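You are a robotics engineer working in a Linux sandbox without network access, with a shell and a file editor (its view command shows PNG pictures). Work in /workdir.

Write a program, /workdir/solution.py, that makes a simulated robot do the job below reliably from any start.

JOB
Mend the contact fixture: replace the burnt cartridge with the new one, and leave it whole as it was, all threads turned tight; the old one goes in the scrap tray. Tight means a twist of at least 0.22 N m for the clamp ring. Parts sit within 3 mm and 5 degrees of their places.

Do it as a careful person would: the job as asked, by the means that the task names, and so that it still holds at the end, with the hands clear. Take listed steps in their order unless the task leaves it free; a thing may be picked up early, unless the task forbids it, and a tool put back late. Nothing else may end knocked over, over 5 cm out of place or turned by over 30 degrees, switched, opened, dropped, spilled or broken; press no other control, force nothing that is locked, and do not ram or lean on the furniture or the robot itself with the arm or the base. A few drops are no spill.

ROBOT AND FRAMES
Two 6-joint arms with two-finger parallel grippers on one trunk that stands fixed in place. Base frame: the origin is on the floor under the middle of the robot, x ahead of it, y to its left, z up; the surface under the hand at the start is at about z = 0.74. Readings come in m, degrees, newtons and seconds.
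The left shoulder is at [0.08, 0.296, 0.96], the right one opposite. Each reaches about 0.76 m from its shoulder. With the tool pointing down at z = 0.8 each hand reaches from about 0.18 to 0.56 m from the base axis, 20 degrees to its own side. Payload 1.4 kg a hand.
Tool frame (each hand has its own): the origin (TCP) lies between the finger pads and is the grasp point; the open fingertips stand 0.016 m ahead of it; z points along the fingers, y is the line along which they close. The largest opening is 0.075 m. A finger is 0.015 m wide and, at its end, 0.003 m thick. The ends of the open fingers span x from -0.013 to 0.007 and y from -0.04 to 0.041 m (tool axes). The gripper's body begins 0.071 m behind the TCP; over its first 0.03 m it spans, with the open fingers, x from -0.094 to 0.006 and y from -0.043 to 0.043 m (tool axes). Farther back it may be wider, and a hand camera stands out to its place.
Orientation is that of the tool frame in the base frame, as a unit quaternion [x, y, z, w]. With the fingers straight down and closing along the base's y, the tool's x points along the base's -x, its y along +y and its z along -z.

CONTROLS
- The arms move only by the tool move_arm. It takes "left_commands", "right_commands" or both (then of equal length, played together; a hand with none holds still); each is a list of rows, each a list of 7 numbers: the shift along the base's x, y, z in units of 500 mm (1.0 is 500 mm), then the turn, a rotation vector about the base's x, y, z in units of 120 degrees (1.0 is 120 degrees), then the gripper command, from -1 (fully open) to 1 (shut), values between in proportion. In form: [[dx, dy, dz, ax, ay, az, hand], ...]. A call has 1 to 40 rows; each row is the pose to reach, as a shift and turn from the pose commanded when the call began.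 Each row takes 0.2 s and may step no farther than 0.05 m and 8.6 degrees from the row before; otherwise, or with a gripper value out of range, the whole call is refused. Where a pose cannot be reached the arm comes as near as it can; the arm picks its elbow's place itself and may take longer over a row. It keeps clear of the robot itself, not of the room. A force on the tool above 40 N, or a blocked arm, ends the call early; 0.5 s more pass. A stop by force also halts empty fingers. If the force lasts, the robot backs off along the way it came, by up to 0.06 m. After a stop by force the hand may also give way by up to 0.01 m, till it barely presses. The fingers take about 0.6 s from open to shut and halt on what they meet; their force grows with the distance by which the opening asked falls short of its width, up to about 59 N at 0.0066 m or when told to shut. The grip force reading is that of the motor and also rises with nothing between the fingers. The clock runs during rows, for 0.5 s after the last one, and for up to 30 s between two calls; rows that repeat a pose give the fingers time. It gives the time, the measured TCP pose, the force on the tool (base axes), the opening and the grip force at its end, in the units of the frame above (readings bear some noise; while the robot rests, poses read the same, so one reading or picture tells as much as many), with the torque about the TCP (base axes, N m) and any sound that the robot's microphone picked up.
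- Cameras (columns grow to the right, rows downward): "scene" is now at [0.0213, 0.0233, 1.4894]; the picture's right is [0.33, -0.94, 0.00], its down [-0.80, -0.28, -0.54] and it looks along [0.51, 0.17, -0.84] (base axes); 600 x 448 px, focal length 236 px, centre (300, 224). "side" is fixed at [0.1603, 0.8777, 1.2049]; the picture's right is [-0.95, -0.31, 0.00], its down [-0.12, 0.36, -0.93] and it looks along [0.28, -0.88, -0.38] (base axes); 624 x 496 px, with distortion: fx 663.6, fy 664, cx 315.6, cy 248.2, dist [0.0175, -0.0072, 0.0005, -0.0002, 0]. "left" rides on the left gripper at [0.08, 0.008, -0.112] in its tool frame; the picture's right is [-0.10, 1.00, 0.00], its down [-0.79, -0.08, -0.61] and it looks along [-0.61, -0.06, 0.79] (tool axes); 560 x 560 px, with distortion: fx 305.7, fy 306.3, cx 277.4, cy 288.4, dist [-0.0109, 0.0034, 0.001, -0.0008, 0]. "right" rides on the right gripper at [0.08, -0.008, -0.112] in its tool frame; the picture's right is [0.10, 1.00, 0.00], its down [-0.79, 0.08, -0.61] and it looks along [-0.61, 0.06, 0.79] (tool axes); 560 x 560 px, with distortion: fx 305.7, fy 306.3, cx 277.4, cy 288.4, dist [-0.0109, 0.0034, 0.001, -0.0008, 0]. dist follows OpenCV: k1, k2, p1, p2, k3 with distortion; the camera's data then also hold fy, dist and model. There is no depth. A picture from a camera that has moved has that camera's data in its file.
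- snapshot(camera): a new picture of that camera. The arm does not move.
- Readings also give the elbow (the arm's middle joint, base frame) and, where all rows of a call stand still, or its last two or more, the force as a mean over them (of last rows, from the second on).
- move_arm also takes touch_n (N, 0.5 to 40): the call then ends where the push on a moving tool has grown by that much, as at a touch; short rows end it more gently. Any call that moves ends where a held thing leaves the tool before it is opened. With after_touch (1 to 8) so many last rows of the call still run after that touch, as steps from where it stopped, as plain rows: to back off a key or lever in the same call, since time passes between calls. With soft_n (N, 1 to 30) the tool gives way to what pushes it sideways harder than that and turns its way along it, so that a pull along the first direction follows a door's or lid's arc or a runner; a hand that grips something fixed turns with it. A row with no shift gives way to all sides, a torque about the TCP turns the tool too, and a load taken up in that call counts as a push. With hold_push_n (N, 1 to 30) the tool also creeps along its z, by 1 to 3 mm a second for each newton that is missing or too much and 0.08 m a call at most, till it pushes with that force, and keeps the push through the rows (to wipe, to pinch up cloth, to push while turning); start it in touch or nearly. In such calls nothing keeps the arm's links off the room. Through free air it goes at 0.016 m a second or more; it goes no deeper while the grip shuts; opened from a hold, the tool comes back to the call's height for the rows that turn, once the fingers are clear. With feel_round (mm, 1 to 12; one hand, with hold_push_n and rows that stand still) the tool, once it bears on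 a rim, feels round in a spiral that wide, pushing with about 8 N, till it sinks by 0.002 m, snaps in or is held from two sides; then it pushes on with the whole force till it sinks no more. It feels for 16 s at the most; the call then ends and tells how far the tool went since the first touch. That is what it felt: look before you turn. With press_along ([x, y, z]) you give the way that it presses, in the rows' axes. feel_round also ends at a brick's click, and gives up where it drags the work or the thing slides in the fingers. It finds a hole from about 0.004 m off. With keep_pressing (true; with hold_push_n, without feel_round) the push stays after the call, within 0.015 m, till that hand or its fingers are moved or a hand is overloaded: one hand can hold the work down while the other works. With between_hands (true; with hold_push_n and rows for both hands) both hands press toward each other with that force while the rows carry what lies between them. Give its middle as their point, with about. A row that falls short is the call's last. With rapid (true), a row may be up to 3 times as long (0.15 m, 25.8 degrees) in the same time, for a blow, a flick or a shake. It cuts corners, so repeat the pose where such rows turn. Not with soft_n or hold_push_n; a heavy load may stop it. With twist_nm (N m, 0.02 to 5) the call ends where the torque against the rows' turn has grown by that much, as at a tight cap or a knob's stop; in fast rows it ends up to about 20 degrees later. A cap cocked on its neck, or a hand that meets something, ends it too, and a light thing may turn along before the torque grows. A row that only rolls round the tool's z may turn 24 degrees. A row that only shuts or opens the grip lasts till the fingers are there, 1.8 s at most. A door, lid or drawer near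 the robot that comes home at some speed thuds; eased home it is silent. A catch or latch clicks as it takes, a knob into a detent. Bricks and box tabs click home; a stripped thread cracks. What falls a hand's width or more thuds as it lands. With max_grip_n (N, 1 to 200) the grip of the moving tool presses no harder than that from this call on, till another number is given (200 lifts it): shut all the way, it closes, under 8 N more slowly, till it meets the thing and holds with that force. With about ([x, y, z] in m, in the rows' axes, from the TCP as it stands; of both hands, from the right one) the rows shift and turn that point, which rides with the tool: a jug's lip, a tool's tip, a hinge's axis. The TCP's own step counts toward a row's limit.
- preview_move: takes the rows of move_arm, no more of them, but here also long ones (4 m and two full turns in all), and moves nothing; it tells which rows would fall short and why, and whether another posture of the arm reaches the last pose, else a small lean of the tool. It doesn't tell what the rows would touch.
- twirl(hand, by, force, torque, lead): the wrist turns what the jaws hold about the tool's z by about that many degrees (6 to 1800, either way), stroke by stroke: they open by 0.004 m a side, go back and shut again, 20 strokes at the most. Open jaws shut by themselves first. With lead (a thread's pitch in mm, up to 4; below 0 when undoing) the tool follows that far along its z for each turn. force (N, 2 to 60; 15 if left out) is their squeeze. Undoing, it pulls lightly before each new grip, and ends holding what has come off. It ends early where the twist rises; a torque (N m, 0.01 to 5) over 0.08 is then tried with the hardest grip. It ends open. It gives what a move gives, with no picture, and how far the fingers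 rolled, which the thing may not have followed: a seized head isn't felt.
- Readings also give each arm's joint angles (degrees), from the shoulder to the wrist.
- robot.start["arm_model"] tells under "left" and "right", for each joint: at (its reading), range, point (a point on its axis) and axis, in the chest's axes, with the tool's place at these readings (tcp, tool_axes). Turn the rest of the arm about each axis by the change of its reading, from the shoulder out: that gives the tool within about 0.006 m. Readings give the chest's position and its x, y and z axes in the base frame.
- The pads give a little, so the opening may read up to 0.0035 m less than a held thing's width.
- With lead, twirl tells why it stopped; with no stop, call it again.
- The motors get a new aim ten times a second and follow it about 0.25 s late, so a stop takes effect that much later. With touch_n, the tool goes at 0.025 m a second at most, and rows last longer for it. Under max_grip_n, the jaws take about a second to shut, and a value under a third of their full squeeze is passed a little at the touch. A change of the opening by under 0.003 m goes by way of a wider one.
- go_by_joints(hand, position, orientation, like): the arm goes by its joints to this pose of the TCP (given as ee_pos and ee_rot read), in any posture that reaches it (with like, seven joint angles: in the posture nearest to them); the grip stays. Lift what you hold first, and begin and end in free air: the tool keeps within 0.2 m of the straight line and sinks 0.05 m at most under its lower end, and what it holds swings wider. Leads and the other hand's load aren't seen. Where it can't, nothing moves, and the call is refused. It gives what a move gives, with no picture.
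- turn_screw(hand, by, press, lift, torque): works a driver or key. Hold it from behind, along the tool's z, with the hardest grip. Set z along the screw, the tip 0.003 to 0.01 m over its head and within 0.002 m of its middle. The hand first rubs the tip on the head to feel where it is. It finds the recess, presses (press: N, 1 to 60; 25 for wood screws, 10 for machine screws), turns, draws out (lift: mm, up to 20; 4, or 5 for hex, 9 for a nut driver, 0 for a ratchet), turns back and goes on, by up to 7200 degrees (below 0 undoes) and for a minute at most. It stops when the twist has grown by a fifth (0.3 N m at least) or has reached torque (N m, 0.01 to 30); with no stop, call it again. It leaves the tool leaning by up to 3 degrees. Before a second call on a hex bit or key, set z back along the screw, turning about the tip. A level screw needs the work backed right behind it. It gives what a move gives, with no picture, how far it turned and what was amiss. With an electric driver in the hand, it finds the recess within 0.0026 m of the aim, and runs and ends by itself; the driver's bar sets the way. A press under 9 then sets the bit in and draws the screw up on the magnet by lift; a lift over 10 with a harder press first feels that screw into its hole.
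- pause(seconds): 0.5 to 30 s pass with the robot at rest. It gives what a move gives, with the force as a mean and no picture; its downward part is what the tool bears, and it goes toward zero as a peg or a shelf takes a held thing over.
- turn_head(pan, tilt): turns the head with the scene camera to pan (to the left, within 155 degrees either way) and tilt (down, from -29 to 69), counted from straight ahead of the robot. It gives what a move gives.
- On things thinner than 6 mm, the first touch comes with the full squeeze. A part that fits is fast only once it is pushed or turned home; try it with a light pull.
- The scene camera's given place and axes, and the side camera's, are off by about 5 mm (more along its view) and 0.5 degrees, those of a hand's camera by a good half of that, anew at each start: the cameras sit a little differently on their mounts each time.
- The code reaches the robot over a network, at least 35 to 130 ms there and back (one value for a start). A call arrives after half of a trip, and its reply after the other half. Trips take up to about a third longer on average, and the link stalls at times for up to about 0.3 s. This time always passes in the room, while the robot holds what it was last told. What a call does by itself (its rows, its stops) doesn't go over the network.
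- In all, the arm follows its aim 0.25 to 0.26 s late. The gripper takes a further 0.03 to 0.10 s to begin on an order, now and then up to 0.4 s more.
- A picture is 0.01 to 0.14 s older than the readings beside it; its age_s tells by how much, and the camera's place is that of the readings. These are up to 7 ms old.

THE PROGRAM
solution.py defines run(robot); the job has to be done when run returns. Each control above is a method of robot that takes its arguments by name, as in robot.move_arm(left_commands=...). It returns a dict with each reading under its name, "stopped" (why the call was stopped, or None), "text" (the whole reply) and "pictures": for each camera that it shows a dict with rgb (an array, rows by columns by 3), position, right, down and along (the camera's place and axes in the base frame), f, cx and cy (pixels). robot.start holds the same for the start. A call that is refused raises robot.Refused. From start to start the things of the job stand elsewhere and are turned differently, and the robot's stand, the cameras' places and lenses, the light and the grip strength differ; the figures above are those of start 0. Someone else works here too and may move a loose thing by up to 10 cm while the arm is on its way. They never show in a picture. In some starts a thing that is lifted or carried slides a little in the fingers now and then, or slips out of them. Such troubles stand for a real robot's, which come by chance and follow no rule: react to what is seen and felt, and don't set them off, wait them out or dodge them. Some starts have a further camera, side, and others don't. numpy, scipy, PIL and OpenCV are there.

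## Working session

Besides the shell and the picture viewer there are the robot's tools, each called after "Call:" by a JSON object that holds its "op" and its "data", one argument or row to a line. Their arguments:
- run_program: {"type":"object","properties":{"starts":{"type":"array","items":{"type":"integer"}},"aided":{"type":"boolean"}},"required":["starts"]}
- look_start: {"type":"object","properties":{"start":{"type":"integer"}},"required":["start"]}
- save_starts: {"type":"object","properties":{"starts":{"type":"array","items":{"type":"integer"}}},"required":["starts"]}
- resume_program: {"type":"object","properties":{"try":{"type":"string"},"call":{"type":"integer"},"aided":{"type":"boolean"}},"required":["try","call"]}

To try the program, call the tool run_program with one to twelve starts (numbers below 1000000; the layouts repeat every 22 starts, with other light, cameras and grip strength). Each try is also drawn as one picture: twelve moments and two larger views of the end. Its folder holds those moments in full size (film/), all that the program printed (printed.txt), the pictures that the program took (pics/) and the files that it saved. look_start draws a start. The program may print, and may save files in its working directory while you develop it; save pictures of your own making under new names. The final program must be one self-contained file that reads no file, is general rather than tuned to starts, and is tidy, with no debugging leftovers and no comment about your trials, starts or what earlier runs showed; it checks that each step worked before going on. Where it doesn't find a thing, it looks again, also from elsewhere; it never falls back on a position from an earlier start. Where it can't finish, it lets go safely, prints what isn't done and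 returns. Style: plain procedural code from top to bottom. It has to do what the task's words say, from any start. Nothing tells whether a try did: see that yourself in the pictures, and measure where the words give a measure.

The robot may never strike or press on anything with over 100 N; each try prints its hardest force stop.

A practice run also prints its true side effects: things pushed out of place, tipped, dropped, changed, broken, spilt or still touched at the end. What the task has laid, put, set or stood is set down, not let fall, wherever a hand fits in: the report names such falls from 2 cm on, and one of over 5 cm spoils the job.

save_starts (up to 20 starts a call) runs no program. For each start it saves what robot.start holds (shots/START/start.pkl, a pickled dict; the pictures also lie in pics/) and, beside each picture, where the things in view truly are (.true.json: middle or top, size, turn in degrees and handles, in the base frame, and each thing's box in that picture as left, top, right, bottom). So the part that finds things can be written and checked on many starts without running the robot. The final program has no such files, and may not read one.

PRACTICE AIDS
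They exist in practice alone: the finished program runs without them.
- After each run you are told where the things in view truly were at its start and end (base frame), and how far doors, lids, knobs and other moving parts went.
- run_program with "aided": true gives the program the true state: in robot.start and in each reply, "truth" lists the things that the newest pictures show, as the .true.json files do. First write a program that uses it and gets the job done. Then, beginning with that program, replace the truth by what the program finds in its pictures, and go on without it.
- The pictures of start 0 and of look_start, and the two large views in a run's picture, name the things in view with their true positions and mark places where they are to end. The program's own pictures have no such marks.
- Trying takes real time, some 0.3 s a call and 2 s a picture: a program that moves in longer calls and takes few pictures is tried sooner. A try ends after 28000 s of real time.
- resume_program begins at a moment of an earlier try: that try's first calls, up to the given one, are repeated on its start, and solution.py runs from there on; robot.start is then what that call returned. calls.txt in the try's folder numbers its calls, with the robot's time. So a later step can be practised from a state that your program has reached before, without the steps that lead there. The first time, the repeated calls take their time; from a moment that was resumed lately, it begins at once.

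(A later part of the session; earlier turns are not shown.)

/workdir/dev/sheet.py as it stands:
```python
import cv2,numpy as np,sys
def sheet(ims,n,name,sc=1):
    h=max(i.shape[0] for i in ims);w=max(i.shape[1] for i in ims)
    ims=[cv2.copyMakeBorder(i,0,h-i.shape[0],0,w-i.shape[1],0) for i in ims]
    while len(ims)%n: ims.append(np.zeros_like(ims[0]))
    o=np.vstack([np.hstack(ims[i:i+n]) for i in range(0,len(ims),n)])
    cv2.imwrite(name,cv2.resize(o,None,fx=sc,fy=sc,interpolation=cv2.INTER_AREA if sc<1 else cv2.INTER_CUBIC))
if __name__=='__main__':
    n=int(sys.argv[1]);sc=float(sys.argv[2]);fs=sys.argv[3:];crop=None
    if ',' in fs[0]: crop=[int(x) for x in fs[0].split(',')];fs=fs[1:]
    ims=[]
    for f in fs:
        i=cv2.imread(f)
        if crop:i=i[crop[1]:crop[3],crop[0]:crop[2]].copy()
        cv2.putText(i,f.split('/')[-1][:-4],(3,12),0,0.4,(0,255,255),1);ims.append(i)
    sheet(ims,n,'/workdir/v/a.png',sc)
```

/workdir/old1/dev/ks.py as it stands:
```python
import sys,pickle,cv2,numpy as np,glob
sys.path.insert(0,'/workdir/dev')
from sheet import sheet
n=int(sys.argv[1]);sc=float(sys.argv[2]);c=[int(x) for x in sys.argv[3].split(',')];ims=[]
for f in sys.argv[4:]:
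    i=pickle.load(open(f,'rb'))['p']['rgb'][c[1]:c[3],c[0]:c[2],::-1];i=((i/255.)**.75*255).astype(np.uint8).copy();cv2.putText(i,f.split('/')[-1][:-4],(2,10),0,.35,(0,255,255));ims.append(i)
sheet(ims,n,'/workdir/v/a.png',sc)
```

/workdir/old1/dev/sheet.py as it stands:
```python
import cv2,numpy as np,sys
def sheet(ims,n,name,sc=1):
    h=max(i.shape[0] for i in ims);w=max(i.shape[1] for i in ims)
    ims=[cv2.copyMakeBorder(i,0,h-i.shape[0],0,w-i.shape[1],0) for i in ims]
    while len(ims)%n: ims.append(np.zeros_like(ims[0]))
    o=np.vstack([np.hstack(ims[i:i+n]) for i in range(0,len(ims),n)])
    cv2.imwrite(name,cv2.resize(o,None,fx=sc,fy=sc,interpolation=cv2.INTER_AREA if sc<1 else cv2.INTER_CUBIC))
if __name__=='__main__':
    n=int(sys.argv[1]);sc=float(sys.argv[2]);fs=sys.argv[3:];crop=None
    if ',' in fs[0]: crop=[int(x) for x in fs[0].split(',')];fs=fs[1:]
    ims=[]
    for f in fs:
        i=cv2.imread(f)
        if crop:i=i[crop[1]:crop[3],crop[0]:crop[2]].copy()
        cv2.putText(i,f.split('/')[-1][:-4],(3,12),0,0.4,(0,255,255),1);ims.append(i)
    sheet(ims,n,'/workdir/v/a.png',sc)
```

```bash
cd /workdir; awk '/c220\]/{f=1} /c240\]/{f=0} f' runs/023_start408/out.txt | cut -c1-220; cat dev/ks.py; ls runs/023_start408 | tr '\n' ' ' | cut -c1-600
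```

```text
[354s c220] look left k48 133 1.0 [ 1.6 -0.2  0.2 -0.  -0.1  0.2]
[354s c220] CLOSE guide barrel 0.68 mid [-214.   36.   14.] tilt 96 top->153 err [-0.  1.  0.] true tilt 96
[354s c220] CKPT 220 220
[354s c220] RIGHTING guide barrel left swing 19 lean 52 z 19 0.033 0 80.0
[361s c224] look left k49 139 0.9 [-0.3 -0.3 -2.   0.3  0.2 -0.5]
[361s c224]   again 0.73 [ 0.8  1.7  0.   0.  -0.   4.6] mid [-214.   36.   14.] tilt 96 top->158 err [-0.  1.  0.] true tilt 96
[365s c226] look left k50 144 0.93 [ 0.1 -0.4  0.1 -0.1  0.  -0.3]
[368s c227]    glide [ 28.1 -49.7  14.5  20.3   2.5 -22.7] w 47.0 g 0.0 F [-1.0, 1.8, 0.1] T [-0.03, -0.04, 0.0] off [ 39.5 -59.7  24.3  21.3   3.3 -23. ]
[369s c228]    glide [ 20.7 -42.6   5.3  20.8   2.6 -23. ] w 47.0 g 0.1 F [0.8, -2.6, -0.4] T [0.01, 0.03, -0.01] off [ 39.2 -59.6  22.1  22.3   3.8 -23.6]
[370s c229]    glide [ 20.3 -42.1   5.8  20.7   2.7 -23.3] w 47.0 g 0.1 F [-0.3, -0.6, -0.5] T [0.0, -0.01, -0.02] off [ 38.8 -59.2  22.7  22.2   3.9 -23.9]
[371s c230]    glide [ 19.8 -41.1   4.7  20.6   2.7 -23.1] w 47.0 g 0.1 F [-2.1, 1.1, -0.1] T [0.01, -0.05, -0.01] off [ 38.4 -58.2  21.6  22.1   3.9 -23.7]
[372s c231]    glide [ 19.7 -43.    5.4  20.6   2.7 -23.5] w 47.0 g 0.1 F [1.6, -1.9, -0.9] T [0.01, 0.0, -0.02] off [ 38.4 -60.1  22.5  22.1   3.9 -24.1]
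[373s c232]    glide [ 19.4 -43.4   5.   20.6   2.7 -23.3] w 47.0 g 0.1 F [0.7, -1.2, -0.9] T [0.05, 0.04, -0.02] off [ 38.1 -60.5  22.2  22.1   3.9 -23.9]
[374s c233]    glide [ 20.2 -42.4   6.3  20.5   2.6 -23. ] w 47.0 g 0.0 F [1.4, -2.7, -1.6] T [0.06, 0.04, -0.04] off [ 39.  -59.4  23.6  22.    3.8 -23.6]
[375s c234]    glide [ 19.  -42.8   5.5  20.6   2.8 -23.6] w 47.0 g 0.1 F [0.1, -0.8, -0.5] T [0.01, -0.01, 0.0] off [ 37.9 -59.8  22.8  22.1   4.  -24.2]
[376s c235]    glide [ 18.9 -42.7   5.8  20.4   2.7 -23.3] w 47.0 g 0.1 F [0.5, -1.9, -0.8] T [0.03, 0.03, -0.02] off [ 37.9 -59.7  23.2  21.9   3.8 -23.9]
[377s c236]    glide [ 19.8 -44.2   6.8  20.1   2.4 -23. ] w 47.0 g 0.0 F [1.1, -0.6, 0.9] T [0.03, 0.06, -0.08] off [ 38.8 -61.2  24.4  21.6   3.5 -23.6]
[378s c237]    glide [ 20.2 -44.6   7.7  19.9   2.4 -23.1] w 47.0 g 0.1 F [-0.3, -0.7, 0.4] T [0.02, 0.03, -0.03] off [ 39.4 -61.6  25.4  21.4   3.5 -23.7]
[380s c238] gripped guide barrel w 0.0 g 35.5 F [0.7, -1.0, 0.3] T [0.01, 0.05, -0.02] off [ 38.7 -60.6  24.5  21.3   3.5 -23.5]
[380s c238] MISHAP the fingers missed the guide barrel
[385s c241]   jaws w 75.0 g 0.0 F [0.8, -0.2, -0.4] T [0.04, 0.01, -0.01] off [ 0.2  0.3 -1.3 -0.  -0.  -0.1]
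[386s c242]   jaws w 75.0 g 0.0 F [-0.2, 0.9, 0.5] T [-0.02, -0.05, -0.03] off [ 0.2  0.3 -1.3 -0.  -0.  -0.1]
[387s c243]   jaws w 75.0 g 0.1 F [-0.1, 0.0, -0.5] T [-0.02, 0.0, -0.05] off [ 0.2  0.3 -1.2 -0.  -0.  -0.1]
[388s c244]   jaws w 75.0 g 0.0 F [-0.3, 1.1, -0.2] T [0.01, -0.01, 0.02] off [ 0.2  0.3 -1.2 -0.  -0.  -0.1]
[389s c245]   jaws w 75.0 g 0.0 F [-0.2, 0.6, -0.5] T [0.0, -0.02, -0.01] off [ 0.3  0.3 -1.2 -0.  -0.  -0.1]
[393s c248] look left k51 169 1.0 [-2.  -1.5  3.7 -0.4 -0.1  0.2]
[395s c250] look right k52 155 1.0 [-0.7  2.3  1.6  0.3 -0.1  0. ]
[397s c252] look left k53 161 0.99 [ 0.1 -0.1  0.9 -0.1 -0.1  0.1]
[399s c254] look right k54 144 0.97 [-1.5  1.7  0.7  0.2 -0.   0.1]
[401s c256] look left k55 68 1.0 [ 2.4  1.7  0.   0.1 -0.3  0.3]
[403s c258] look right k56 120 1.0 [ 2.2 -2.1 -0.5 -0.3 -0.2 -0.3]
[405s c260] look left k57 152 0.99 [ 0.9 -0.9  0.3 -0.2 -0.1  0.1]
[407s c262] look right k58 0 0 [ 0.  0. -0. -0.  0.  0.]
[407s c262]    scrap tray [0.502 0.248] excess [0.007 0.002] err [3.7 2.4]
[407s c262]    spares holder [ 0.483 -0.132] excess [-0.004 -0.001] err [-2.5  1.8]
[413s c265] look left k59 154 0.99 [-0.2  3.9 -3.   0.6  0.2  0.2]
[413s c266] look right k60 143 0.98 [ 0.3 -2.5 -1.9 -0.2  0.3 -0.1]
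[413s c266]    seated guide barrel 0.02 [ 1.7 -0.3 57.9] err [215.9 -35.3  67.9] tilt 0.6/96  
[413s c266] FAR guide barrel [(np.float64(0.61), 'mid [-215.   35.   14.] tilt 96 top->159 err [-1. -0.  0.] true tilt 96'), (np.float64(0.29), 'mid [-345.  -46.   14.] tilt 96 top->180 err [-131.  -81.    0.] true tilt 
[426s c269] look left k61 128 0.98 [-0.4 -0.8 -0.2 -0.1 -0.  -0.1]
[429s c271] look left k62 132 1.0 [ 1.2  0.1 -0.4 -0.  -0.2  0.3]
[429s c271] CLOSE guide barrel 0.68 mid [-215.   35.   14.] tilt 96 top->153 err [-1.  0.  0.] true tilt 96
[429s c271] CKPT 271 271
[429s c271] RIGHTING guide barrel left swing 20 lean 52 z 19 0.033 0 80.0
[435s c275] look left k63 146 0.94 [ 0.3 -0.2 -1.6  0.1  0.2 -0.5]
[435s c275]   again 0.7 [ 2. -1.  0.  0.  0.  0.] mid [-213.   34.   14.] tilt 96 top->153 err [ 1. -1.  0.] true tilt 96
[439s c277] look left k64 136 0.89 [ 0.1  0.2  0.6 -0.   0.1 -0.2]
[442s c278]    glide [ 27.4 -48.5  14.6  20.3   2.5 -22.9] w 47.0 g 0.1 F [1.0, -1.0, -0.2] T [-0.05, -0.02, 0.01] off [ 39.9 -59.7  25.5  21.4   3.4 -23.2]
[444s c279]    glide [ 19.1 -41.2   4.   20.7   2.7 -23. ] w 47.0 g 0.0 F [1.0, -1.0, -0.5] T [0.03, 0.03, -0.04] off [ 38.7 -59.4  21.9  22.3   4.  -23.7]
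[444s c280]    glide [ 18.6 -40.9   4.5  20.8   3.  -23.1] w 47.0 g 0.1 F [1.2, -2.0, -0.4] T [0.02, 0.01, -0.02] off [ 38.2 -59.1  22.5  22.3   4.3 -23.8]
[446s c281]    glide [ 18.4 -41.    4.5  20.6   2.6 -23. ] w 47.0 g 0.0 F [0.0, -2.5, -0.9] T [0.01, -0.05, -0.03] off [ 38.1 -59.3  22.6  22.2   3.9 -23.7]
[446s c282]    glide [ 17.1 -42.    4.2  20.6   2.6 -23.3] w 47.0 g 0.0 F [0.7, 0.9, 0.2] T [0.06, 0.08, -0.06] off [ 36.8 -60.3  22.4  22.2   3.9 -23.9]
[448s c283]    glide [ 18.1 -42.3   4.   20.7   2.8 -23.5] w 47.0 g 0.1 F [0.3, -0.7, -0.7] T [0.01, 0.03, 0.01] off [ 38.  -60.5  22.3  22.2   4.1 -24.2]
[448s c284]    glide [ 18.5 -42.7   4.7  20.5   2.8 -23. ] w 47.0 g 0.0 F [0.3, 0.0, -0.1] T [0.01, 0.02, -0.03] off [ 38.4 -60.9  23.   22.1   4.1 -23.6]
[449s c285]    glide [ 18.4 -40.8   4.1  20.6   3.  -23.2] w 47.0 g 0.0 F [-0.6, 0.8, -0.1] T [0.03, -0.05, -0.03] off [ 38.4 -59.   22.6  22.1   4.2 -23.9]
[450s c286]    glide [ 18.2 -43.1   5.4  20.4   2.8 -23.2] w 47.0 g 0.0 F [1.3, -1.5, -1.1] T [-0.03, -0.03, 0.01] off [ 38.3 -61.3  24.   22.    4.1 -23.8]
[451s c287]    glide [ 18.5 -42.3   5.4  20.2   2.6 -23.1] w 47.0 g 0.1 F [0.8, -0.2, -0.7] T [0.03, 0.01, -0.03] off [ 38.6 -60.5  24.1  21.8   3.8 -23.8]
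[452s c288]    glide [ 18.7 -43.7   5.5  19.9   2.5 -23.2] w 47.0 g 0.1 F [-0.1, -0.2, 2.1] T [0.04, 0.05, -0.02] off [ 38.9 -61.8  24.4  21.5   3.7 -23.9]
[454s c289] gripped guide barrel w 0.0 g 17.2 F [0.4, 0.2, 0.1] T [0.0, -0.02, 0.03] off [ 38.3 -59.7  22.8  21.6   3.9 -23.7]
[454s c289] MISHAP the fingers missed the guide barrel
[460s c292]   jaws w 75.0 g 0.1 F [-0.3, 0.4, -0.3] T [-0.04, -0.02, 0.02] off [ 0.3  0.9 -0.8 -0.   0.  -0.2]
[460s c293]   jaws w 75.0 g 0.0 F [-0.7, 0.9, -0.7] T [0.0, 0.01, -0.03] off [ 0.3  0.9 -0.8 -0.   0.  -0.2]
[462s c294]   jaws w 75.0 g 0.1 F [0.6, 0.3, -0.5] T [0.03, -0.02, -0.02] off [ 0.3  0.9 -0.8 -0.   0.  -0.2]
[462s c295]   jaws w 75.0 g 0.0 F [-1.1, -0.5, -0.3] T [0.06, 0.01, 0.01] off [ 0.3  0.9 -0.8 -0.   0.  -0.2]
[463s c296]   jaws w 75.0 g 0.1 F [-0.3, -0.4, -0.2] T [-0.03, -0.04, -0.03] off [ 0.3  0.9 -0.8 -0.   0.  -0.2]
[467s c299] look left k65 169 1.0 [-1.4 -2.   3.5 -0.3 -0.2  0.1]
[469s c301] look right k66 155 1.0 [-1.3  2.6  1.4  0.4 -0.2  0.3]
[471s c303] look left k67 160 0.99 [-0.8  0.1  1.1 -0.   0.1  0.3]
[473s c305] look right k68 146 0.99 [-1.   1.7  0.3  0.2 -0.   0.1]
[475s c307] look left k69 71 0.99 [ 2.4  1.  -0.7  0.2 -0.2  0.1]
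[477s c309] look right k70 120 1.0 [ 2.  -1.4 -0.4 -0.2 -0.2 -0.2]
[479s c311] look left k71 152 0.99 [ 0.9 -1.3  0.5 -0.2 -0.2  0.1]
[481s c313] look right k72 0 0 [ 0. -0. -0.  0.  0. -0.]
[481s c313]    scrap tray [0.502 0.248] excess [0.007 0.002] err [3.8 2.5]
[481s c313]    spares holder [ 0.483 -0.132] excess [-0.004 -0.001] err [-2.6  1.7]
[487s c316] look left k73 154 0.99 [ 0.1  4.  -3.3  0.6  0.2  0.2]
[487s c317] look right k74 145 0.99 [-0.  -3.2 -1.5 -0.2  0.3 -0.1]
[487s c317]    seated guide barrel 0.08 [ 0.7 -1.  53.2] err [214.9 -36.1  63.2] tilt 0.5/96  
[487s c317] FAR guide barrel [(np.float64(0.61), 'mid [-215.   35.   14.] tilt 96 top->159 err [-1.  0.  0.] true tilt 96'), (np.float64(0.27), 'mid [-326.  -38.   26.] tilt 163 top->142 err [-112.  -73.   12.] true tilt
[499s c320] look left k75 123 0.98 [-0.1 -0.6 -0.4 -0.1  0.1 -0.1]
[502s c322] look left k76 128 0.99 [ 1.1  0.1  0.2 -0.  -0.2  0.2]
[502s c322] CLOSE guide barrel 0.69 mid [-214.   35.   14.] tilt 96 top->154 err [-0.  0.  0.] true tilt 96
[502s c322] CKPT 322 322
[502s c322] RIGHTING guide barrel left swing 21 lean 52 z 19 0.033 0 80.0
[508s c326] look left k77 148 0.95 [-0.  -0.2 -2.1  0.2  0.1 -0.7]
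[508s c326]   again 0.69 [ 0.6 -1.9  0.   0.   0.  -2.3] mid [-213.   34.   14.] tilt 96 top->152 err [ 1. -1.  0.] true tilt 96
[512s c328] look left k78 130 0.87 [-0.  -0.6  0.7 -0.1  0.1 -0.2]
[515s c329]    glide [ 26.2 -48.6  13.   20.1   3.  -22.7] w 47.0 g 0.1 F [-1.0, 1.0, -0.1] T [-0.04, 0.0, 0.01] off [ 39.2 -60.2  24.4  21.2   3.9 -23.1]
[517s c330]    glide [ 19.3 -40.7   3.2  20.4   2.9 -22.7] w 47.0 g 0.0 F [1.5, -2.9, -1.2] T [0.02, 0.01, 0.02] off [ 39.4 -59.4  21.6  21.9   4.3 -23.4]
[518s c331]    glide [ 17.6 -40.4   2.9  20.5   3.2 -23.1] w 47.0 g 0.0 F [1.0, -1.0, -0.6] T [0.08, -0.01, -0.02] off [ 37.7 -59.1  21.3  22.    4.5 -23.8]
[519s c332]    glide [ 18.3 -40.6   4.1  20.6   3.  -23.1] w 47.0 g 0.0 F [0.8, -1.8, -0.8] T [0.01, 0.03, 0.02] off [ 38.5 -59.3  22.7  22.2   4.4 -23.8]
[520s c333]    glide [ 17.6 -40.9   3.7  20.6   3.1 -23.1] w 47.0 g 0.1 F [-0.1, -2.5, -0.9] T [-0.03, -0.01, 0.04] off [ 37.9 -59.6  22.3  22.2   4.4 -23.8]
[521s c334]    glide [ 17.9 -41.2   3.5  20.4   3.  -23.1] w 47.0 g 0.1 F [0.2, -2.8, -1.2] T [0.05, 0.0, 0.03] off [ 38.2 -59.9  22.2  22.    4.4 -23.8]
[522s c335]    glide [ 18.4 -41.9   3.9  20.3   3.  -22.9] w 47.0 g 0.0 F [1.2, -2.4, 0.8] T [0.05, 0.04, -0.03] off [ 38.8 -60.6  22.7  21.8   4.3 -23.6]
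[522s c336]    glide [ 18.1 -41.7   3.5  20.2   3.1 -23.2] w 47.0 g 0.2 F [0.3, -0.9, -0.1] T [0.06, 0.03, 0.03] off [ 38.6 -60.4  22.4  21.8   4.5 -23.9]
[524s c337]    glide [ 17.  -41.1   3.7  20.1   3.2 -23.1] w 47.0 g 0.1 F [-0.4, 1.4, 0.6] T [-0.01, -0.02, -0.05] off [ 37.5 -59.8  22.7  21.7   4.6 -23.8]
[524s c338]    glide [ 17.8 -42.    4.8  20.    2.9 -23. ] w 47.0 g 0.0 F [-0.5, -0.2, 0.5] T [0.02, -0.01, 0.0] off [ 38.5 -60.6  24.   21.6   4.2 -23.7]
[526s c339] TEXT left hand out of reach, approached as far as the arm can: row 2 (row 2: the arm would meet the robot's body; short by 0.004 m and 2.0 degrees)
[526s c339]    glide [ 19.  -44.1   7.2  20.9   3.1 -24.5] w 47.0 g 0.1 F [0.0, -0.8, -1.1] T [0.03, 0.04, 0.01] off [ 39.8 -62.8  26.6  22.6   4.4 -25.2]
[528s c340] gripped guide barrel w 0.0 g 17.6 F [-0.2, 0.0, -1.0] T [-0.03, -0.02, -0.01] off [ 39.3 -61.8  26.1  22.7   4.7 -24.8]
[528s c340] MISHAP the fingers missed the guide barrel
[533s c343]   jaws w 75.0 g 0.0 F [-0.1, 1.0, 0.1] T [-0.01, -0.02, -0.01] off [ 1.9  0.6  1.  -0.  -0.  -0. ]
[534s c344]   jaws w 75.0 g 0.0 F [0.2, 0.6, 0.1] T [0.01, -0.03, 0.01] off [ 1.8  0.6  1.  -0.  -0.  -0. ]
[535s c345]   jaws w 75.0 g 0.0 F [0.6, 0.8, 0.6] T [0.01, -0.02, 0.01] off [ 1.8  0.6  1.  -0.  -0.  -0. ]
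[536s c346]   jaws w 75.0 g 0.0 F [-1.1, 1.1, -0.3] T [0.01, -0.02, 0.0] off [ 1.8  0.6  1.  -0.  -0.  -0. ]
[537s c347]   jaws w 75.0 g 0.3 F [0.4, 0.7, -0.8] T [0.0, 0.01, 0.02] off [ 1.8  0.6  1.  -0.  -0.  -0. ]
[540s c350] look left k79 169 1.0 [-1.5 -0.8  3.5 -0.3 -0.1  0.3]
[542s c352] look right k80 155 1.0 [-0.9  2.8  1.6  0.3 -0.1  0.2]
[544s c354] look left k81 163 1.0 [-0.4 -0.9  0.5 -0.  -0.   0.2]
[546s c356] look right k82 146 0.99 [-1.3  1.5  0.5  0.2 -0.   0.1]
[548s c358] look left k83 61 1.0 [ 2.9  1.1 -0.2  0.1 -0.3  0.2]
[550s c360] look right k84 119 0.99 [ 1.8 -1.8  0.1 -0.2 -0.2 -0.2]
[552s c362] look left k85 152 0.99 [ 0.7 -1.   0.8 -0.2 -0.1  0.1]
[554s c364] look right k86 0 0 [ 0. -0.  0. -0. -0.  0.]
[554s c364]    scrap tray [0.502 0.248] excess [0.007 0.002] err [3.9 2.5]
[554s c364]    spares holder [ 0.483 -0.132] excess [-0.003 -0.   ] err [-2.8  2.3]
[560s c367] look left k87 147 0.99 [ 0.2  4.3 -3.4  0.6  0.1  0.1]
[560s c368] look right k88 145 0.99 [ 0.5 -2.9 -1.9 -0.2  0.3 -0.2]
[560s c368]    seated guide barrel 0.12 [ 0.7 -0.9 46.7] err [214.8 -36.1  56.7] tilt 0.6/96  
[560s c368] FAR guide barrel [(np.float64(0.61), 'mid [-215.   35.   14.] tilt 96 top->156 err [-1. -0.  0.] true tilt 96'), (np.float64(0.26), 'mid [-339.  -25.   14.] tilt 96 top->152 err [-125.  -60.    0.] true tilt 
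[573s c371] look left k89 162 0.95 [-0.1 -1.  -0.7 -0.   0.  -0.1]
[576s c373] look left k90 105 0.99 [ 1.9 -0.4  0.4 -0.1 -0.   0.3]
[576s c373] CLOSE guide barrel 0.68 mid [-214.   35.   14.] tilt 96 top->153 err [-0.  0.  0.] true tilt 96
[576s c373] CKPT 373 373
[576s c373] RIGHTING guide barrel left swing 19 lean 52 z 19 0.033 0 80.0
[583s c377] look left k91 143 0.92 [-1.2 -0.5 -1.   0.3  0.1 -0.6]
[583s c377]   again 0.72 [ 1.8  1.7  0.   0.  -0.   4.6] mid [-213.   35.   14.] tilt 96 top->157 err [1. 0. 0.] true tilt 96
[587s c379] look left k92 140 0.9 [ 0.   0.3 -0.5 -0.1  0.  -0.3]
[590s c380]    glide [ 28.6 -50.1  16.   21.3   2.3 -23.6] w 47.0 g 0.0 F [-1.2, 2.8, -0.4] T [-0.05, 0.01, 0.03] off [ 41.7 -61.9  27.5  22.4   3.3 -23.9]
[592s c381]    glide [ 20.2 -43.8   5.7  22.    2.5 -24.2] w 47.0 g 0.0 F [0.8, -0.9, -0.2] T [0.03, 0.02, 0.0] off [ 40.4 -62.7  24.2  23.6   3.9 -24.9]
[592s c382]    glide [ 19.4 -43.7   5.4  21.9   2.6 -24.5] w 47.0 g 0.1 F [0.4, 0.0, -0.3] T [0.06, -0.02, 0.01] off [ 39.7 -62.7  24.   23.5   3.9 -25.2]
[593s c383]    glide [ 18.9 -45.    5.3  21.3   2.8 -24.1] w 47.0 g 0.1 F [0.3, -1.4, -0.1] T [0.08, 0.01, -0.01] off [ 39.3 -63.9  24.   22.9   4.1 -24.8]
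[594s c384]    glide [ 18.3 -44.3   5.9  21.6   2.7 -24.3] w 47.0 g 0.0 F [0.4, -1.3, -1.7] T [0.02, 0.03, 0.0] off [ 38.7 -63.3  24.6  23.2   4.  -25. ]
[595s c385]    glide [ 18.7 -44.2   5.7  21.8   2.7 -24.4] w 47.0 g 0.0 F [0.6, -2.0, -0.9] T [0.02, -0.04, -0.02] off [ 39.2 -63.2  24.5  23.4   4.  -25.1]
[596s c386]    glide [ 19.3 -43.6   6.2  21.6   2.7 -24.2] w 47.0 g 0.0 F [-0.5, -1.1, -0.2] T [0.03, 0.0, 0.0] off [ 39.8 -62.5  25.2  23.2   4.  -24.9]
[597s c387]    glide [ 18.  -43.7   5.6  21.7   2.8 -24.5] w 47.0 g 0.0 F [0.0, -1.0, 1.2] T [0.0, 0.06, 0.01] off [ 38.7 -62.6  24.7  23.3   4.2 -25.2]
[598s c388]    glide [ 18.5 -45.2   6.7  21.5   2.6 -24.4] w 47.0 g 0.0 F [-0.4, -1.1, -0.4] T [0.03, -0.02, 0.02] off [ 39.2 -64.1  26.   23.1   3.9 -25.1]
[599s c389]    glide [ 18.  -44.6   6.2  21.1   2.8 -24.3] w 47.0 g 0.1 F [0.7, -0.9, -0.3] T [0.06, 0.02, 0.0] off [ 38.8 -63.5  25.6  22.8   4.1 -25. ]
[600s c390]    glide [ 19.7 -46.1   8.6  21.3   2.3 -24.3] w 47.0 g 0.0 F [0.0, -1.8, 0.2] T [0.06, 0.04, 0.02] off [ 40.6 -64.9  28.2  22.9   3.6 -25. ]
[602s c391] gripped guide barrel w 0.0 g 39.6 F [0.0, -0.2, 0.2] T [-0.01, 0.03, 0.0] off [ 40.1 -64.9  28.1  22.6   3.5 -24.6]
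< truncated lines 141-176 >
...4.3] w 47.0 g 0.1 F [0.7, -0.8, 0.0] T [0.08, 0.06, -0.05] off [ 39.  -62.4  24.9  23.3   4.  -25. ]
[673s c439]    glide [ 19.  -44.1   6.5  21.4   2.8 -24.3] w 47.0 g 0.1 F [0.7, -0.7, 0.0] T [0.04, 0.0, -0.07] off [ 39.9 -63.1  25.8  23.    4.1 -25. ]
[674s c440]    glide [ 19.3 -44.8   7.3  21.3   2.8 -24.3] w 47.0 g 0.1 F [-0.2, 0.3, 0.7] T [0.03, 0.03, -0.03] off [ 40.2 -63.7  26.7  22.9   4.1 -25. ]
[675s c441]    glide [ 18.7 -44.5   7.9  21.2   2.8 -24.4] w 47.0 g 0.1 F [0.1, -1.1, -0.8] T [0.04, 0.03, 0.01] off [ 39.7 -63.5  27.4  22.9   4.  -25.1]
[677s c442] gripped guide barrel w 0.0 g 17.6 F [0.5, 1.3, 1.4] T [0.0, -0.01, -0.05] off [ 39.9 -63.   27.3  22.6   3.9 -24.8]
[677s c442] MISHAP the fingers missed the guide barrel
[682s c445]   jaws w 75.0 g 0.1 F [0.1, -0.3, 0.5] T [0.01, -0.01, -0.02] off [ 1.4 -0.2 -0.2 -0.1 -0.2 -0. ]
[683s c446]   jaws w 75.0 g 0.0 F [-0.2, -0.2, -0.1] T [0.01, 0.0, 0.02] off [ 1.4 -0.2 -0.2 -0.1 -0.2 -0. ]
[684s c447]   jaws w 75.0 g 0.1 F [-0.4, 0.2, -0.2] T [0.0, 0.0, -0.01] off [ 1.4 -0.2 -0.2 -0.1 -0.2 -0. ]
[685s c448]   jaws w 75.0 g 0.0 F [-0.1, 0.4, 0.8] T [0.02, -0.04, 0.03] off [ 1.4 -0.3 -0.2 -0.1 -0.2 -0. ]
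[686s c449]   jaws w 75.0 g 0.0 F [0.0, 0.2, -0.4] T [0.0, 0.03, -0.02] off [ 1.4 -0.3 -0.2 -0.1 -0.2 -0. ]
[690s c452] look left k107 169 1.0 [-1.2 -1.4  3.8 -0.3 -0.2  0. ]
[692s c454] look right k108 155 1.0 [-1.6  3.   1.   0.2 -0.1  0.2]
[694s c456] look left k109 164 0.99 [-1.  -0.4  1.  -0.1  0.1  0.3]
[696s c458] look right k110 146 0.99 [-0.8  1.7  0.9  0.2  0.   0.1]
[698s c460] look left k111 66 1.0 [ 3.3  1.  -0.6  0.1 -0.3  0.3]
[700s c462] look right k112 118 0.98 [ 1.6 -1.5 -0.4 -0.2 -0.1 -0.2]
[702s c464] look left k113 153 1.0 [ 0.5 -0.8 -0.  -0.2 -0.   0.2]
[704s c466] look right k114 0 0 [ 0.  0. -0.  0.  0.  0.]
[704s c466]    scrap tray [0.502 0.248] excess [0.007 0.002] err [4.  2.6]
[704s c466]    spares holder [ 0.483 -0.132] excess [-0.004 -0.   ] err [-2.8  2.1]
[710s c469] look left k115 149 1.0 [ 0.5  3.9 -2.6  0.5  0.1  0.2]
[710s c470] look right k116 144 0.99 [ 0.4 -3.4 -1.8 -0.3  0.3 -0.1]
[710s c470]    seated guide barrel 0.14 [-0.3 -0.  47.2] err [213.6 -35.   57.2] tilt 0.3/96  
[710s c470] FAR guide barrel [(np.float64(0.61), 'mid [-215.   35.   14.] tilt 96 top->159 err [-1. -0.  0.] true tilt 96'), (np.float64(0.31), 'mid [-347. -101.   14.] tilt 96 top->-171 err [-133. -136.    0.] true tilt
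[722s c473] look left k117 139 0.97 [ 0.1 -1.7  0.2 -0.2 -0.  -0.2]
[725s c475] look left k118 129 0.99 [ 0.7  0.8 -1.   0.1 -0.1  0.2]
[725s c475] CLOSE guide barrel 0.68 mid [-214.   35.   14.] tilt 96 top->152 err [-0.  0.  0.] true tilt 96
[725s c475] CKPT 475 475
[725s c475] RIGHTING guide barrel left swing 18 lean 52 z 19 0.033 0 80.0
[732s c479] look left k119 145 0.94 [-0.4 -0.9 -1.5  0.1  0.1 -0.4]
[732s c479]   again 0.71 [1.8 1.7 0.  0.  0.  4.6] mid [-213.   35.   14.] tilt 96 top->157 err [1. 0. 0.] true tilt 96
[736s c481] look left k120 141 0.91 [ 1.   0.8  0.3  0.   0.1 -0.1]
[739s c482]    glide [ 27.5 -51.2  16.8  21.3   2.3 -23.9] w 47.0 g 0.1 F [-1.5, 3.8, 0.0] T [-0.07, 0.0, 0.02] off [ 40.7 -63.2  28.3  22.5   3.1 -24.2]
[741s c483]    glide [ 20.4 -43.4   6.2  21.7   2.6 -23.9] w 47.0 g 0.0 F [-0.7, -0.7, 0.2] T [0.03, 0.02, 0.01] off [ 40.7 -62.4  24.8  23.4   3.9 -24.6]
[742s c484]    glide [ 19.4 -43.2   6.6  21.6   2.3 -24. ] w 47.0 g 0.0 F [0.5, -0.5, -0.5] T [0.07, -0.01, 0.0] off [ 39.7 -62.2  25.3  23.3   3.6 -24.7]
[743s c485]    glide [ 19.5 -43.1   6.8  21.6   2.4 -24.2] w 47.0 g 0.2 F [0.8, -2.0, -1.3] T [0.04, -0.01, -0.01] off [ 39.9 -62.1  25.6  23.3   3.7 -24.9]
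[744s c486]    glide [ 18.7 -44.5   7.3  21.6   2.3 -24.4] w 47.0 g 0.0 F [1.2, -2.7, -0.5] T [0.01, 0.06, -0.04] off [ 39.2 -63.5  26.2  23.3   3.5 -25. ]
[745s c487]    glide [ 18.3 -43.3   5.7  21.7   2.7 -24.3] w 47.0 g 0.0 F [0.7, -0.1, -1.1] T [0.01, -0.02, -0.03] off [ 38.8 -62.4  24.7  23.4   3.9 -25. ]
[746s c488]    glide [ 18.  -44.6   6.5  21.6   2.4 -24.4] w 47.0 g 0.0 F [1.1, -0.3, 1.0] T [0.03, 0.02, -0.04] off [ 38.6 -63.6  25.6  23.3   3.6 -25.1]
[747s c489]    glide [ 18.4 -43.5   5.8  21.7   2.5 -24.4] w 47.0 g 0.1 F [-0.7, 0.7, 0.5] T [0.0, -0.05, 0.01] off [ 39.1 -62.6  25.   23.4   3.8 -25.1]
[748s c490]    glide [ 18.4 -44.4   6.3  21.7   2.8 -24.6] w 47.0 g 0.0 F [0.8, -1.2, -0.8] T [0.05, 0.0, -0.01] off [ 39.2 -63.4  25.6  23.4   4.  -25.3]
[749s c491]    glide [ 18.9 -44.8   6.6  21.    2.5 -24.3] w 47.0 g 0.1 F [1.5, -2.7, -1.8] T [0.07, -0.01, -0.06] off [ 39.8 -63.8  26.1  22.7   3.7 -25. ]
[750s c492]    glide [ 20.5 -44.7   8.2  21.    2.1 -24.1] w 47.0 g 0.0 F [0.7, -2.9, -0.3] T [0.05, -0.03, 0.05] off [ 41.5 -63.7  27.9  22.7   3.3 -24.7]
[752s c493] gripped guide barrel w 0.0 g 39.4 F [0.2, 0.9, 1.1] T [0.03, 0.03, -0.04] off [ 40.2 -63.3  27.2  22.8   3.3 -24.6]
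[752s c493] MISHAP the fingers missed the guide barrel
[757s c496]   jaws w 75.0 g 0.0 F [-0.7, -0.3, 0.8] T [0.0, 0.02, -0.02] off [ 0.7 -0.2 -0.3  0.2 -0.1 -0.1]
[758s c497]   jaws w 75.0 g 0.0 F [0.6, 0.4, -1.1] T [0.01, 0.0, -0.02] off [ 0.7 -0.2 -0.3  0.2 -0.1 -0.1]
[759s c498]   jaws w 75.0 g 0.1 F [-0.2, -0.6, 0.1] T [-0.01, 0.0, -0.02] off [ 0.8 -0.2 -0.3  0.2 -0.1 -0.1]
[760s c499]   jaws w 75.0 g 0.1 F [0.4, -1.5, 0.2] T [0.02, -0.01, -0.02] off [ 0.8 -0.2 -0.3  0.2 -0.1 -0.1]
[761s c500]   jaws w 75.0 g 0.0 F [0.8, 0.3, -0.3] T [-0.05, 0.0, 0.0] off [ 0.8 -0.2 -0.3  0.2 -0.1 -0.1]
[765s c503] look left k121 169 1.0 [-1.8 -1.7  3.7 -0.4 -0.1  0.1]
[767s c505] look right k122 155 1.0 [-1.2  3.   1.4  0.4 -0.1  0.2]
[769s c507] look left k123 163 1.0 [-0.1 -0.4  0.8 -0.   0.   0.2]
[771s c509] look right k124 141 0.95 [-0.6  2.3  0.7  0.1 -0.1  0.1]
[773s c511] look left k125 63 1.0 [ 3.1  0.8 -0.2  0.1 -0.3  0.2]
[775s c513] look right k126 119 1.0 [ 1.1 -2.2 -0.6 -0.2 -0.1 -0.3]
[777s c515] look left k127 153 1.0 [ 0.8 -1.   0.9 -0.2 -0.2  0.1]
[779s c517] look right k128 0 0 [ 0. -0. -0.  0.  0. -0.]
[779s c517]    scrap tray [0.502 0.248] excess [0.007 0.002] err [3.8 2.4]
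[779s c517]    spares holder [ 0.483 -0.132] excess [-0.004 -0.001] err [-2.7  1.9]
[785s c520] look left k129 148 0.99 [-0.2  4.3 -3.7  0.6  0.1  0.2]
[785s c521] look right k130 141 0.97 [ 0.8 -2.9 -1.5 -0.2  0.3 -0.1]
[785s c521]    seated guide barrel 0.06 [ 1.3 -1.8 53.9] err [215.5 -37.   63.9] tilt 0.8/96  
[785s c521] FAR guide barrel [(np.float64(0.61), 'mid [-215.   35.   14.] tilt 96 top->159 err [-1.  0.  0.] true tilt 96'), (np.float64(0.31), 'mid [-346. -100.   14.] tilt 96 top->-166 err [-132. -135.    0.] true tilt
[796s c524] look left k131 140 0.96 [-0.4 -1.4 -0.2 -0.1  0.  -0.1]
[799s c526] look left k132 128 0.98 [ 1.5 -0.2  0.1 -0.1 -0.2  0.3]
[799s c526] CLOSE guide barrel 0.68 mid [-214.   35.   14.] tilt 96 top->155 err [ 0. -0.  0.] true tilt 96
[799s c526] CKPT 526 526
[799s c526] RIGHTING guide barrel left swing 21 lean 52 z 19 0.033 0 80.0
[806s c530] look left k133 135 0.87 [-0.4 -0.9 -1.7  0.2  0.2 -0.3]
[806s c530]   again 0.71 [0. 0. 0. 0. 0. 0.] mid [-214.   35.   14.] tilt 96 top->155 err [ 0. -0.  0.] true tilt 96
[810s c532] look left k134 140 0.9 [ 0.2  1.   0.3 -0.1  0.  -0.4]
[813s c533]    glide [ 27.9 -51.1  16.2  21.1   3.  -23.8] w 47.0 g 0.0 F [-1.1, 1.1, -0.7] T [-0.02, -0.01, 0.03] off [ 41.1 -63.   27.8  22.3   3.9 -24.2]
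[814s c534]    glide [ 21.2 -42.6   6.3  21.3   3.2 -23.7] w 47.0 g 0.0 F [1.0, -1.6, 0.0] T [0.06, 0.01, 0.03] off [ 41.6 -61.5  24.9  22.9   4.5 -24.4]
[815s c535]    glide [ 19.  -42.7   5.2  21.6   3.2 -24. ] w 47.0 g 0.1 F [1.0, -1.9, -0.6] T [-0.01, 0.0, -0.04] off [ 39.4 -61.7  23.9  23.2   4.5 -24.7]
[816s c536]    glide [ 18.9 -44.6   6.2  21.7   3.7 -24.1] w 47.0 g 0.1 F [0.1, -0.1, -0.1] T [0.03, 0.02, -0.01] off [ 39.4 -63.7  25.   23.3   5.  -24.8]
[817s c537]    glide [ 18.8 -44.7   5.1  21.9   3.6 -24.6] w 47.0 g 0.1 F [1.3, -0.8, -1.3] T [0.03, 0.03, 0.02] off [ 39.4 -63.7  23.9  23.5   4.9 -25.3]
[818s c538]    glide [ 19.1 -44.3   6.3  21.5   3.4 -24.6] w 47.0 g 0.0 F [0.5, -1.3, -0.7] T [0.06, 0.02, -0.03] off [ 39.8 -63.3  25.2  23.2   4.7 -25.4]
[819s c539]    glide [ 18.7 -43.8   5.3  21.4   3.4 -24. ] w 47.0 g 0.0 F [0.3, -0.5, 0.5] T [0.04, 0.03, 0.0] off [ 39.4 -62.8  24.4  23.    4.7 -24.7]
[820s c540]    glide [ 18.4 -44.3   5.4  21.4   3.7 -24.3] w 47.0 g 0.1 F [0.8, -1.3, 0.3] T [0.03, 0.02, 0.0] off [ 39.3 -63.3  24.6  23.    5.  -25.1]
[821s c541]    glide [ 18.2 -43.6   4.9  21.6   3.8 -24.3] w 47.0 g 0.2 F [-0.1, -1.5, -1.2] T [-0.02, 0.0, 0.0] off [ 39.  -62.5  24.1  23.2   5.1 -25. ]
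[822s c542]    glide [ 19.2 -44.8   6.4  21.2   3.6 -24.4] w 47.0 g 0.0 F [1.0, -0.3, 0.1] T [0.03, 0.01, -0.02] off [ 40.2 -63.8  25.9  22.9   4.9 -25.1]
[823s c543]    glide [ 19.9 -46.1   7.9  21.2   3.3 -24.5] w 47.0 g 0.0 F [-0.3, -0.7, 0.3] T [0.0, -0.01, 0.02] off [ 41.  -65.   27.6  22.9   4.5 -25.3]
[825s c544] gripped guide barrel w 0.0 g 36.1 F [-0.1, 0.5, -0.2] T [-0.04, -0.01, -0.02] off [ 40.6 -64.2  27.2  22.9   4.7 -25.1]
[825s c544] MISHAP the fingers missed the guide barrel
[830s c547]   jaws w 75.0 g 0.1 F [-0.2, -0.4, 0.2] T [0.0, -0.02, 0.02] off [-0.2 -0.4 -0.7  0.   0.1 -0.3]
[831s c548]   jaws w 75.0 g 0.1 F [0.6, 0.4, -0.2] T [0.0, 0.0, 0.0] off [-0.2 -0.4 -0.7  0.   0.1 -0.3]
[832s c549]   jaws w 75.0 g 0.1 F [0.3, 0.1, 0.1] T [0.03, 0.01, 0.0] off [-0.1 -0.4 -0.7  0.   0.1 -0.3]
[833s c550]   jaws w 75.0 g 0.1 F [-0.5, 0.3, -0.5] T [0.01, 0.01, 0.0] off [-0.1 -0.4 -0.7  0.   0.1 -0.3]
[834s c551]   jaws w 75.0 g 0.0 F [-0.6, -0.6, -0.3] T [0.0, -0.03, 0.0] off [-0.1 -0.4 -0.6  0.   0.1 -0.3]
[838s c554] look left k135 169 1.0 [-1.7 -1.8  3.1 -0.3 -0.1  0.3]
[840s c556] look right k136 155 1.0 [-1.   3.   1.5  0.4 -0.1  0.3]
[842s c558] look left k137 164 1.0 [-0.5 -0.7  1.3 -0.1  0.   0.1]
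[844s c560] look right k138 146 0.99 [-1.   1.5  0.2  0.2  0.   0.1]
[846s c562] look left k139 62 1.0 [ 3.1  1.6 -0.2  0.2 -0.3  0.3]
[848s c564] look right k140 119 0.99 [ 1.4 -2.1 -0.1 -0.2 -0.1 -0.2]
[850s c566] look left k141 151 0.99 [ 1.  -0.4  0.5 -0.1 -0.2  0.1]
[852s c568] look right k142 0 0 [0. 0. 0. 0. 0. 0.]
[852s c568]    scrap tray [0.502 0.248] excess [0.007 0.002] err [3.7 2.3]
[852s c568]    spares holder [ 0.483 -0.132] excess [-0.004 -0.001] err [-2.6  1.6]
[858s c571] look left k143 148 0.99 [ 0.2  4.5 -3.4  0.5  0.2  0.2]
[858s c572] look right k144 145 0.99 [ 0.7 -2.7 -1.3 -0.3  0.2 -0.1]
[858s c572]    seated guide barrel 0.13 [-0.3 -0.6 41.9] err [213.7 -35.7  51.9] tilt 0.2/96  
[858s c572] FAR guide barrel [(np.float64(0.61), 'mid [-215.   35.   14.] tilt 96 top->159 err [-1. -0.  0.] true tilt 96'), (np.float64(0.36), 'mid [-325. -181.   24.] tilt 180 top->-97 err [-111. -216.   10.] true tilt
[870s c575] look left k145 141 0.96 [-0.3 -1.2 -0.6 -0.   0.1 -0.1]
[872s c577] look left k146 124 1.0 [ 0.8 -0.8 -0.1 -0.1 -0.2  0.1]
[872s c577] CLOSE guide barrel 0.68 mid [-214.   35.   14.] tilt 96 top->152 err [-0.  0.  0.] true tilt 96
[872s c577] CKPT 577 577
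[872s c577] RIGHTING guide barrel left swing 18 lean 52 z 19 0.033 0 80.0
[879s c581] look left k147 147 0.95 [ 0.1  0.6 -1.3  0.1  0.2 -0.5]
[879s c581]   again 0.73 [ 0.4  0.9  0.   0.  -0.   2.3] mid [-214.   35.   14.] tilt 96 top->154 err [-0.  0.  0.] true tilt 96
[883s c583] look left k148 139 0.9 [-0.1 -0.6  0.3 -0.   0.  -0.3]
[886s c584]    glide [ 28.2 -51.9  17.2  21.7   2.1 -23.9] w 47.0 g 0.0 F [-0.5, 1.0, 0.5] T [-0.05, 0.0, 0.0] off [ 41.4 -63.8  28.8  22.9   3.1 -24.3]
[888s c585]    glide [ 20.5 -44.    6.2  22.2   2.3 -24.3] w 47.0 g 0.0 F [0.8, -0.8, 0.0] T [0.03, 0.02, 0.02] off [ 40.8 -63.   24.9  23.8   3.7 -25. ]
[889s c586]    glide [ 20.7 -44.1   6.6  22.1   2.3 -24.2] w 47.0 g 0.1 F [0.6, -1.6, 0.5] T [0.06, 0.03, 0.02] off [ 41.1 -63.1  25.3  23.7   3.7 -24.9]
[890s c587]    glide [ 18.7 -46.    5.7  21.8   2.2 -24.5] w 47.0 g 0.1 F [1.4, -2.5, -1.2] T [0.05, 0.03, -0.05] off [ 39.2 -65.1  24.5  23.5   3.6 -25.2]
[891s c588]    glide [ 19.3 -44.7   6.9  22.1   2.6 -24.6] w 47.0 g 0.0 F [0.9, -1.1, 0.3] T [-0.01, 0.02, 0.05] off [ 39.8 -63.7  25.8  23.8   4.  -25.3]
[892s c589]    glide [ 19.2 -44.    6.   21.9   2.4 -24.3] w 47.0 g 0.1 F [0.1, -1.3, 0.0] T [0.05, 0.05, 0.02] off [ 39.8 -63.1  25.   23.5   3.8 -25. ]
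[892s c590]    glide [ 19.9 -45.2   5.9  21.9   2.2 -24.4] w 47.0 g 0.0 F [0.9, -1.1, -0.7] T [0.05, 0.04, 0.04] off [ 40.6 -64.2  25.   23.5   3.6 -25.1]
[894s c591]    glide [ 19.2 -43.9   5.1  22.    2.4 -24.6] w 47.0 g 0.0 F [-0.2, -0.6, -0.6] T [0.0, 0.01, -0.07] off [ 40.  -62.9  24.4  23.7   3.7 -25.3]
[894s c592]    glide [ 19.4 -43.8   4.5  22.1   2.6 -24.7] w 47.0 g 0.0 F [-0.1, -0.1, -0.7] T [0.03, -0.01, -0.02] off [ 40.2 -62.8  23.9  23.7   4.  -25.4]
[895s c593]    glide [ 19.1 -44.3   5.7  22.    2.5 -24.8] w 47.0 g 0.0 F [0.2, -1.1, 0.8] T [0.06, 0.02, 0.01] off [ 40.1 -63.3  25.2  23.7   3.8 -25.5]
[896s c594]    glide [ 18.7 -44.9   6.7  21.3   2.5 -24.5] w 47.0 g 0.0 F [0.3, 0.2, -1.2] T [-0.01, 0.0, -0.04] off [ 39.8 -63.9  26.4  23.    3.8 -25.2]
[899s c595] gripped guide barrel w 0.0 g 38.9 F [0.1, 0.1, -0.8] T [-0.01, -0.01, 0.0] off [ 39.7 -63.   26.2  23.2   3.7 -24.9]
[899s c595] MISHAP the fingers missed the guide barrel
[899s c595] TROUBLE too much went wrong
[907s c599]   jaws w 75.0 g 0.1 F [-0.2, -0.6, -0.9] T [0.01, 0.03, -0.01] off [ 1.1 -0.3  0.7  0.  -0.  -0.1]
[908s c600]   jaws w 75.0 g 0.1 F [0.0, 0.4, 0.0] T [0.01, -0.03, 0.01] off [ 1.1 -0.3  0.7  0.  -0.  -0.1]
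[909s c601]   jaws w 75.0 g 0.1 F [-0.7, -0.2, 0.3] T [0.0, 0.02, 0.0] off [ 1.1 -0.3  0.7  0.  -0.  -0.1]
[910s c602]   jaws w 75.0 g 0.1 F [0.1, -0.5, 0.0] T [0.03, -0.01, 0.05] off [ 1.1 -0.3  0.7  0.  -0.  -0.1]
[911s c603]   jaws w 75.0 g 0.0 F [0.3, 0.1, 0.4] T [-0.03, -0.03, -0.02] off [ 1.1 -0.3  0.7  0.  -0.  -0.1]
# ks.py cols scale x0,y0,x1,y1 run n n n ...   (a new run name may come between numbers)
exec(open('/workdir/dev/off.py').read())
n=int(sys.argv[1]);sc=float(sys.argv[2]);c=[int(x) for x in sys.argv[3].split(',')];ims=[]
for a in sys.argv[4:]:
    if not a.isdigit():run=a;continue
    v=loadk(run,int(a));i=gam(v.picture['rgb'][c[1]:c[3],c[0]:c[2]],.75);cv2.putText(i,f'{run[4:]} {a} {v.arm.name}',(2,10),0,.4,(0,255,255));ims.append(i)
sheet(ims,n,'/workdir/v/a.png',sc)
calls.txt ck_120.pkl ck_168.pkl ck_220.pkl ck_271.pkl ck_30.pkl ck_322.pkl ck_373.pkl ck_424.pkl ck_475.pkl ck_526.pkl ck_577.pkl film film.png k001.pkl k002.pkl k003.pkl k004.pkl k005.pkl k006.pkl k007.pkl k008.pkl k009.pkl k010.pkl k011.pkl k012.pkl k013.pkl k014.pkl k015.pkl k016.pkl k017.pkl k018.pkl k019.pkl k020.pkl k021.pkl k022.pkl k023.pkl k024.pkl k025.pkl k026.pkl k027.pkl k028.pkl k029.pkl k030.pkl k031.pkl k032.pkl k033.pkl k034.pkl k035.pkl k036.pkl k037.pkl k038.pkl k039.pkl k040.pkl k041.pkl k042.pkl k043.pkl k044.pkl k045.pkl k046.pkl k047.pkl k048.pkl k049.pkl k050.pkl k051.p
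```

```bash
cd /workdir; sed -n '219,228p' runs/023_start408/calls.txt | cut -c1-420; grep -h TEXT runs/023_*/out.txt | sed -e 's/^\[[^]]*\]//' -e 's/[0-9.]\+/N/g' | sort | uniq -c | sort -rn | head -20 | cut -c1-260; grep TEXT runs/023_start408/out.txt | head -8 | cut -c1-250
```

```text
219 354.3 s move_arm
220 354.3 s snapshot
221 357.2 s move_arm
222 358.3 s move_arm
223 360.9 s move_arm
224 360.9 s snapshot
225 364.6 s move_arm
226 364.7 s snapshot
227 367.7 s move_arm
228 369.3 s move_arm
      8  TEXT left hand out of reach, approached as far as the arm can: row N (row N: the arm would meet the robot's body; short by N m and N degrees)
      4  TEXT heard: thud
      2  TEXT left hand out of reach, approached as far as the arm can: row N (row N: joint N at its end (N is at the shoulder); short by N m and N degrees)
      1  TEXT right hand out of reach, approached as far as the arm can: row N (row N: joint N at its end (N is at the shoulder); short by N m and N degrees)
      1  TEXT left hand out of reach, approached as far as the arm can: row N (row N: the arm can't take that pose from this posture; short by N m and N degrees)
[237s c135] TEXT heard: thud
[291s c171] TEXT left hand out of reach, approached as far as the arm can: row 8 (row 8: the arm would meet the robot's body; short by 0.002 m and 4.0 degrees)
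[292s c173] TEXT left hand out of reach, approached as far as the arm can: row 1 (row 1: the arm would meet the robot's body; short by 0.007 m and 0.0 degrees)
[302s c182] TEXT left hand out of reach, approached as far as the arm can: row 1 (row 1: the arm would meet the robot's body; short by 0.003 m and 1.0 degrees)
[303s c183] TEXT left hand out of reach, approached as far as the arm can: row 2 (row 2: the arm would meet the robot's body; short by 0.007 m and 2.0 degrees)
[303s c184] TEXT left hand out of reach, approached as far as the arm can: row 1 (row 1: the arm would meet the robot's body; short by 0.004 m and 1.0 degrees)
[304s c185] TEXT left hand out of reach, approached as far as the arm can: row 1 (row 1: the arm would meet the robot's body; short by 0.003 m and 1.0 degrees)
[305s c186] TEXT left hand out of reach, approached as far as the arm can: row 1 (row 1: the arm would meet the robot's body; short by 0.004 m and 1.0 degrees)
```

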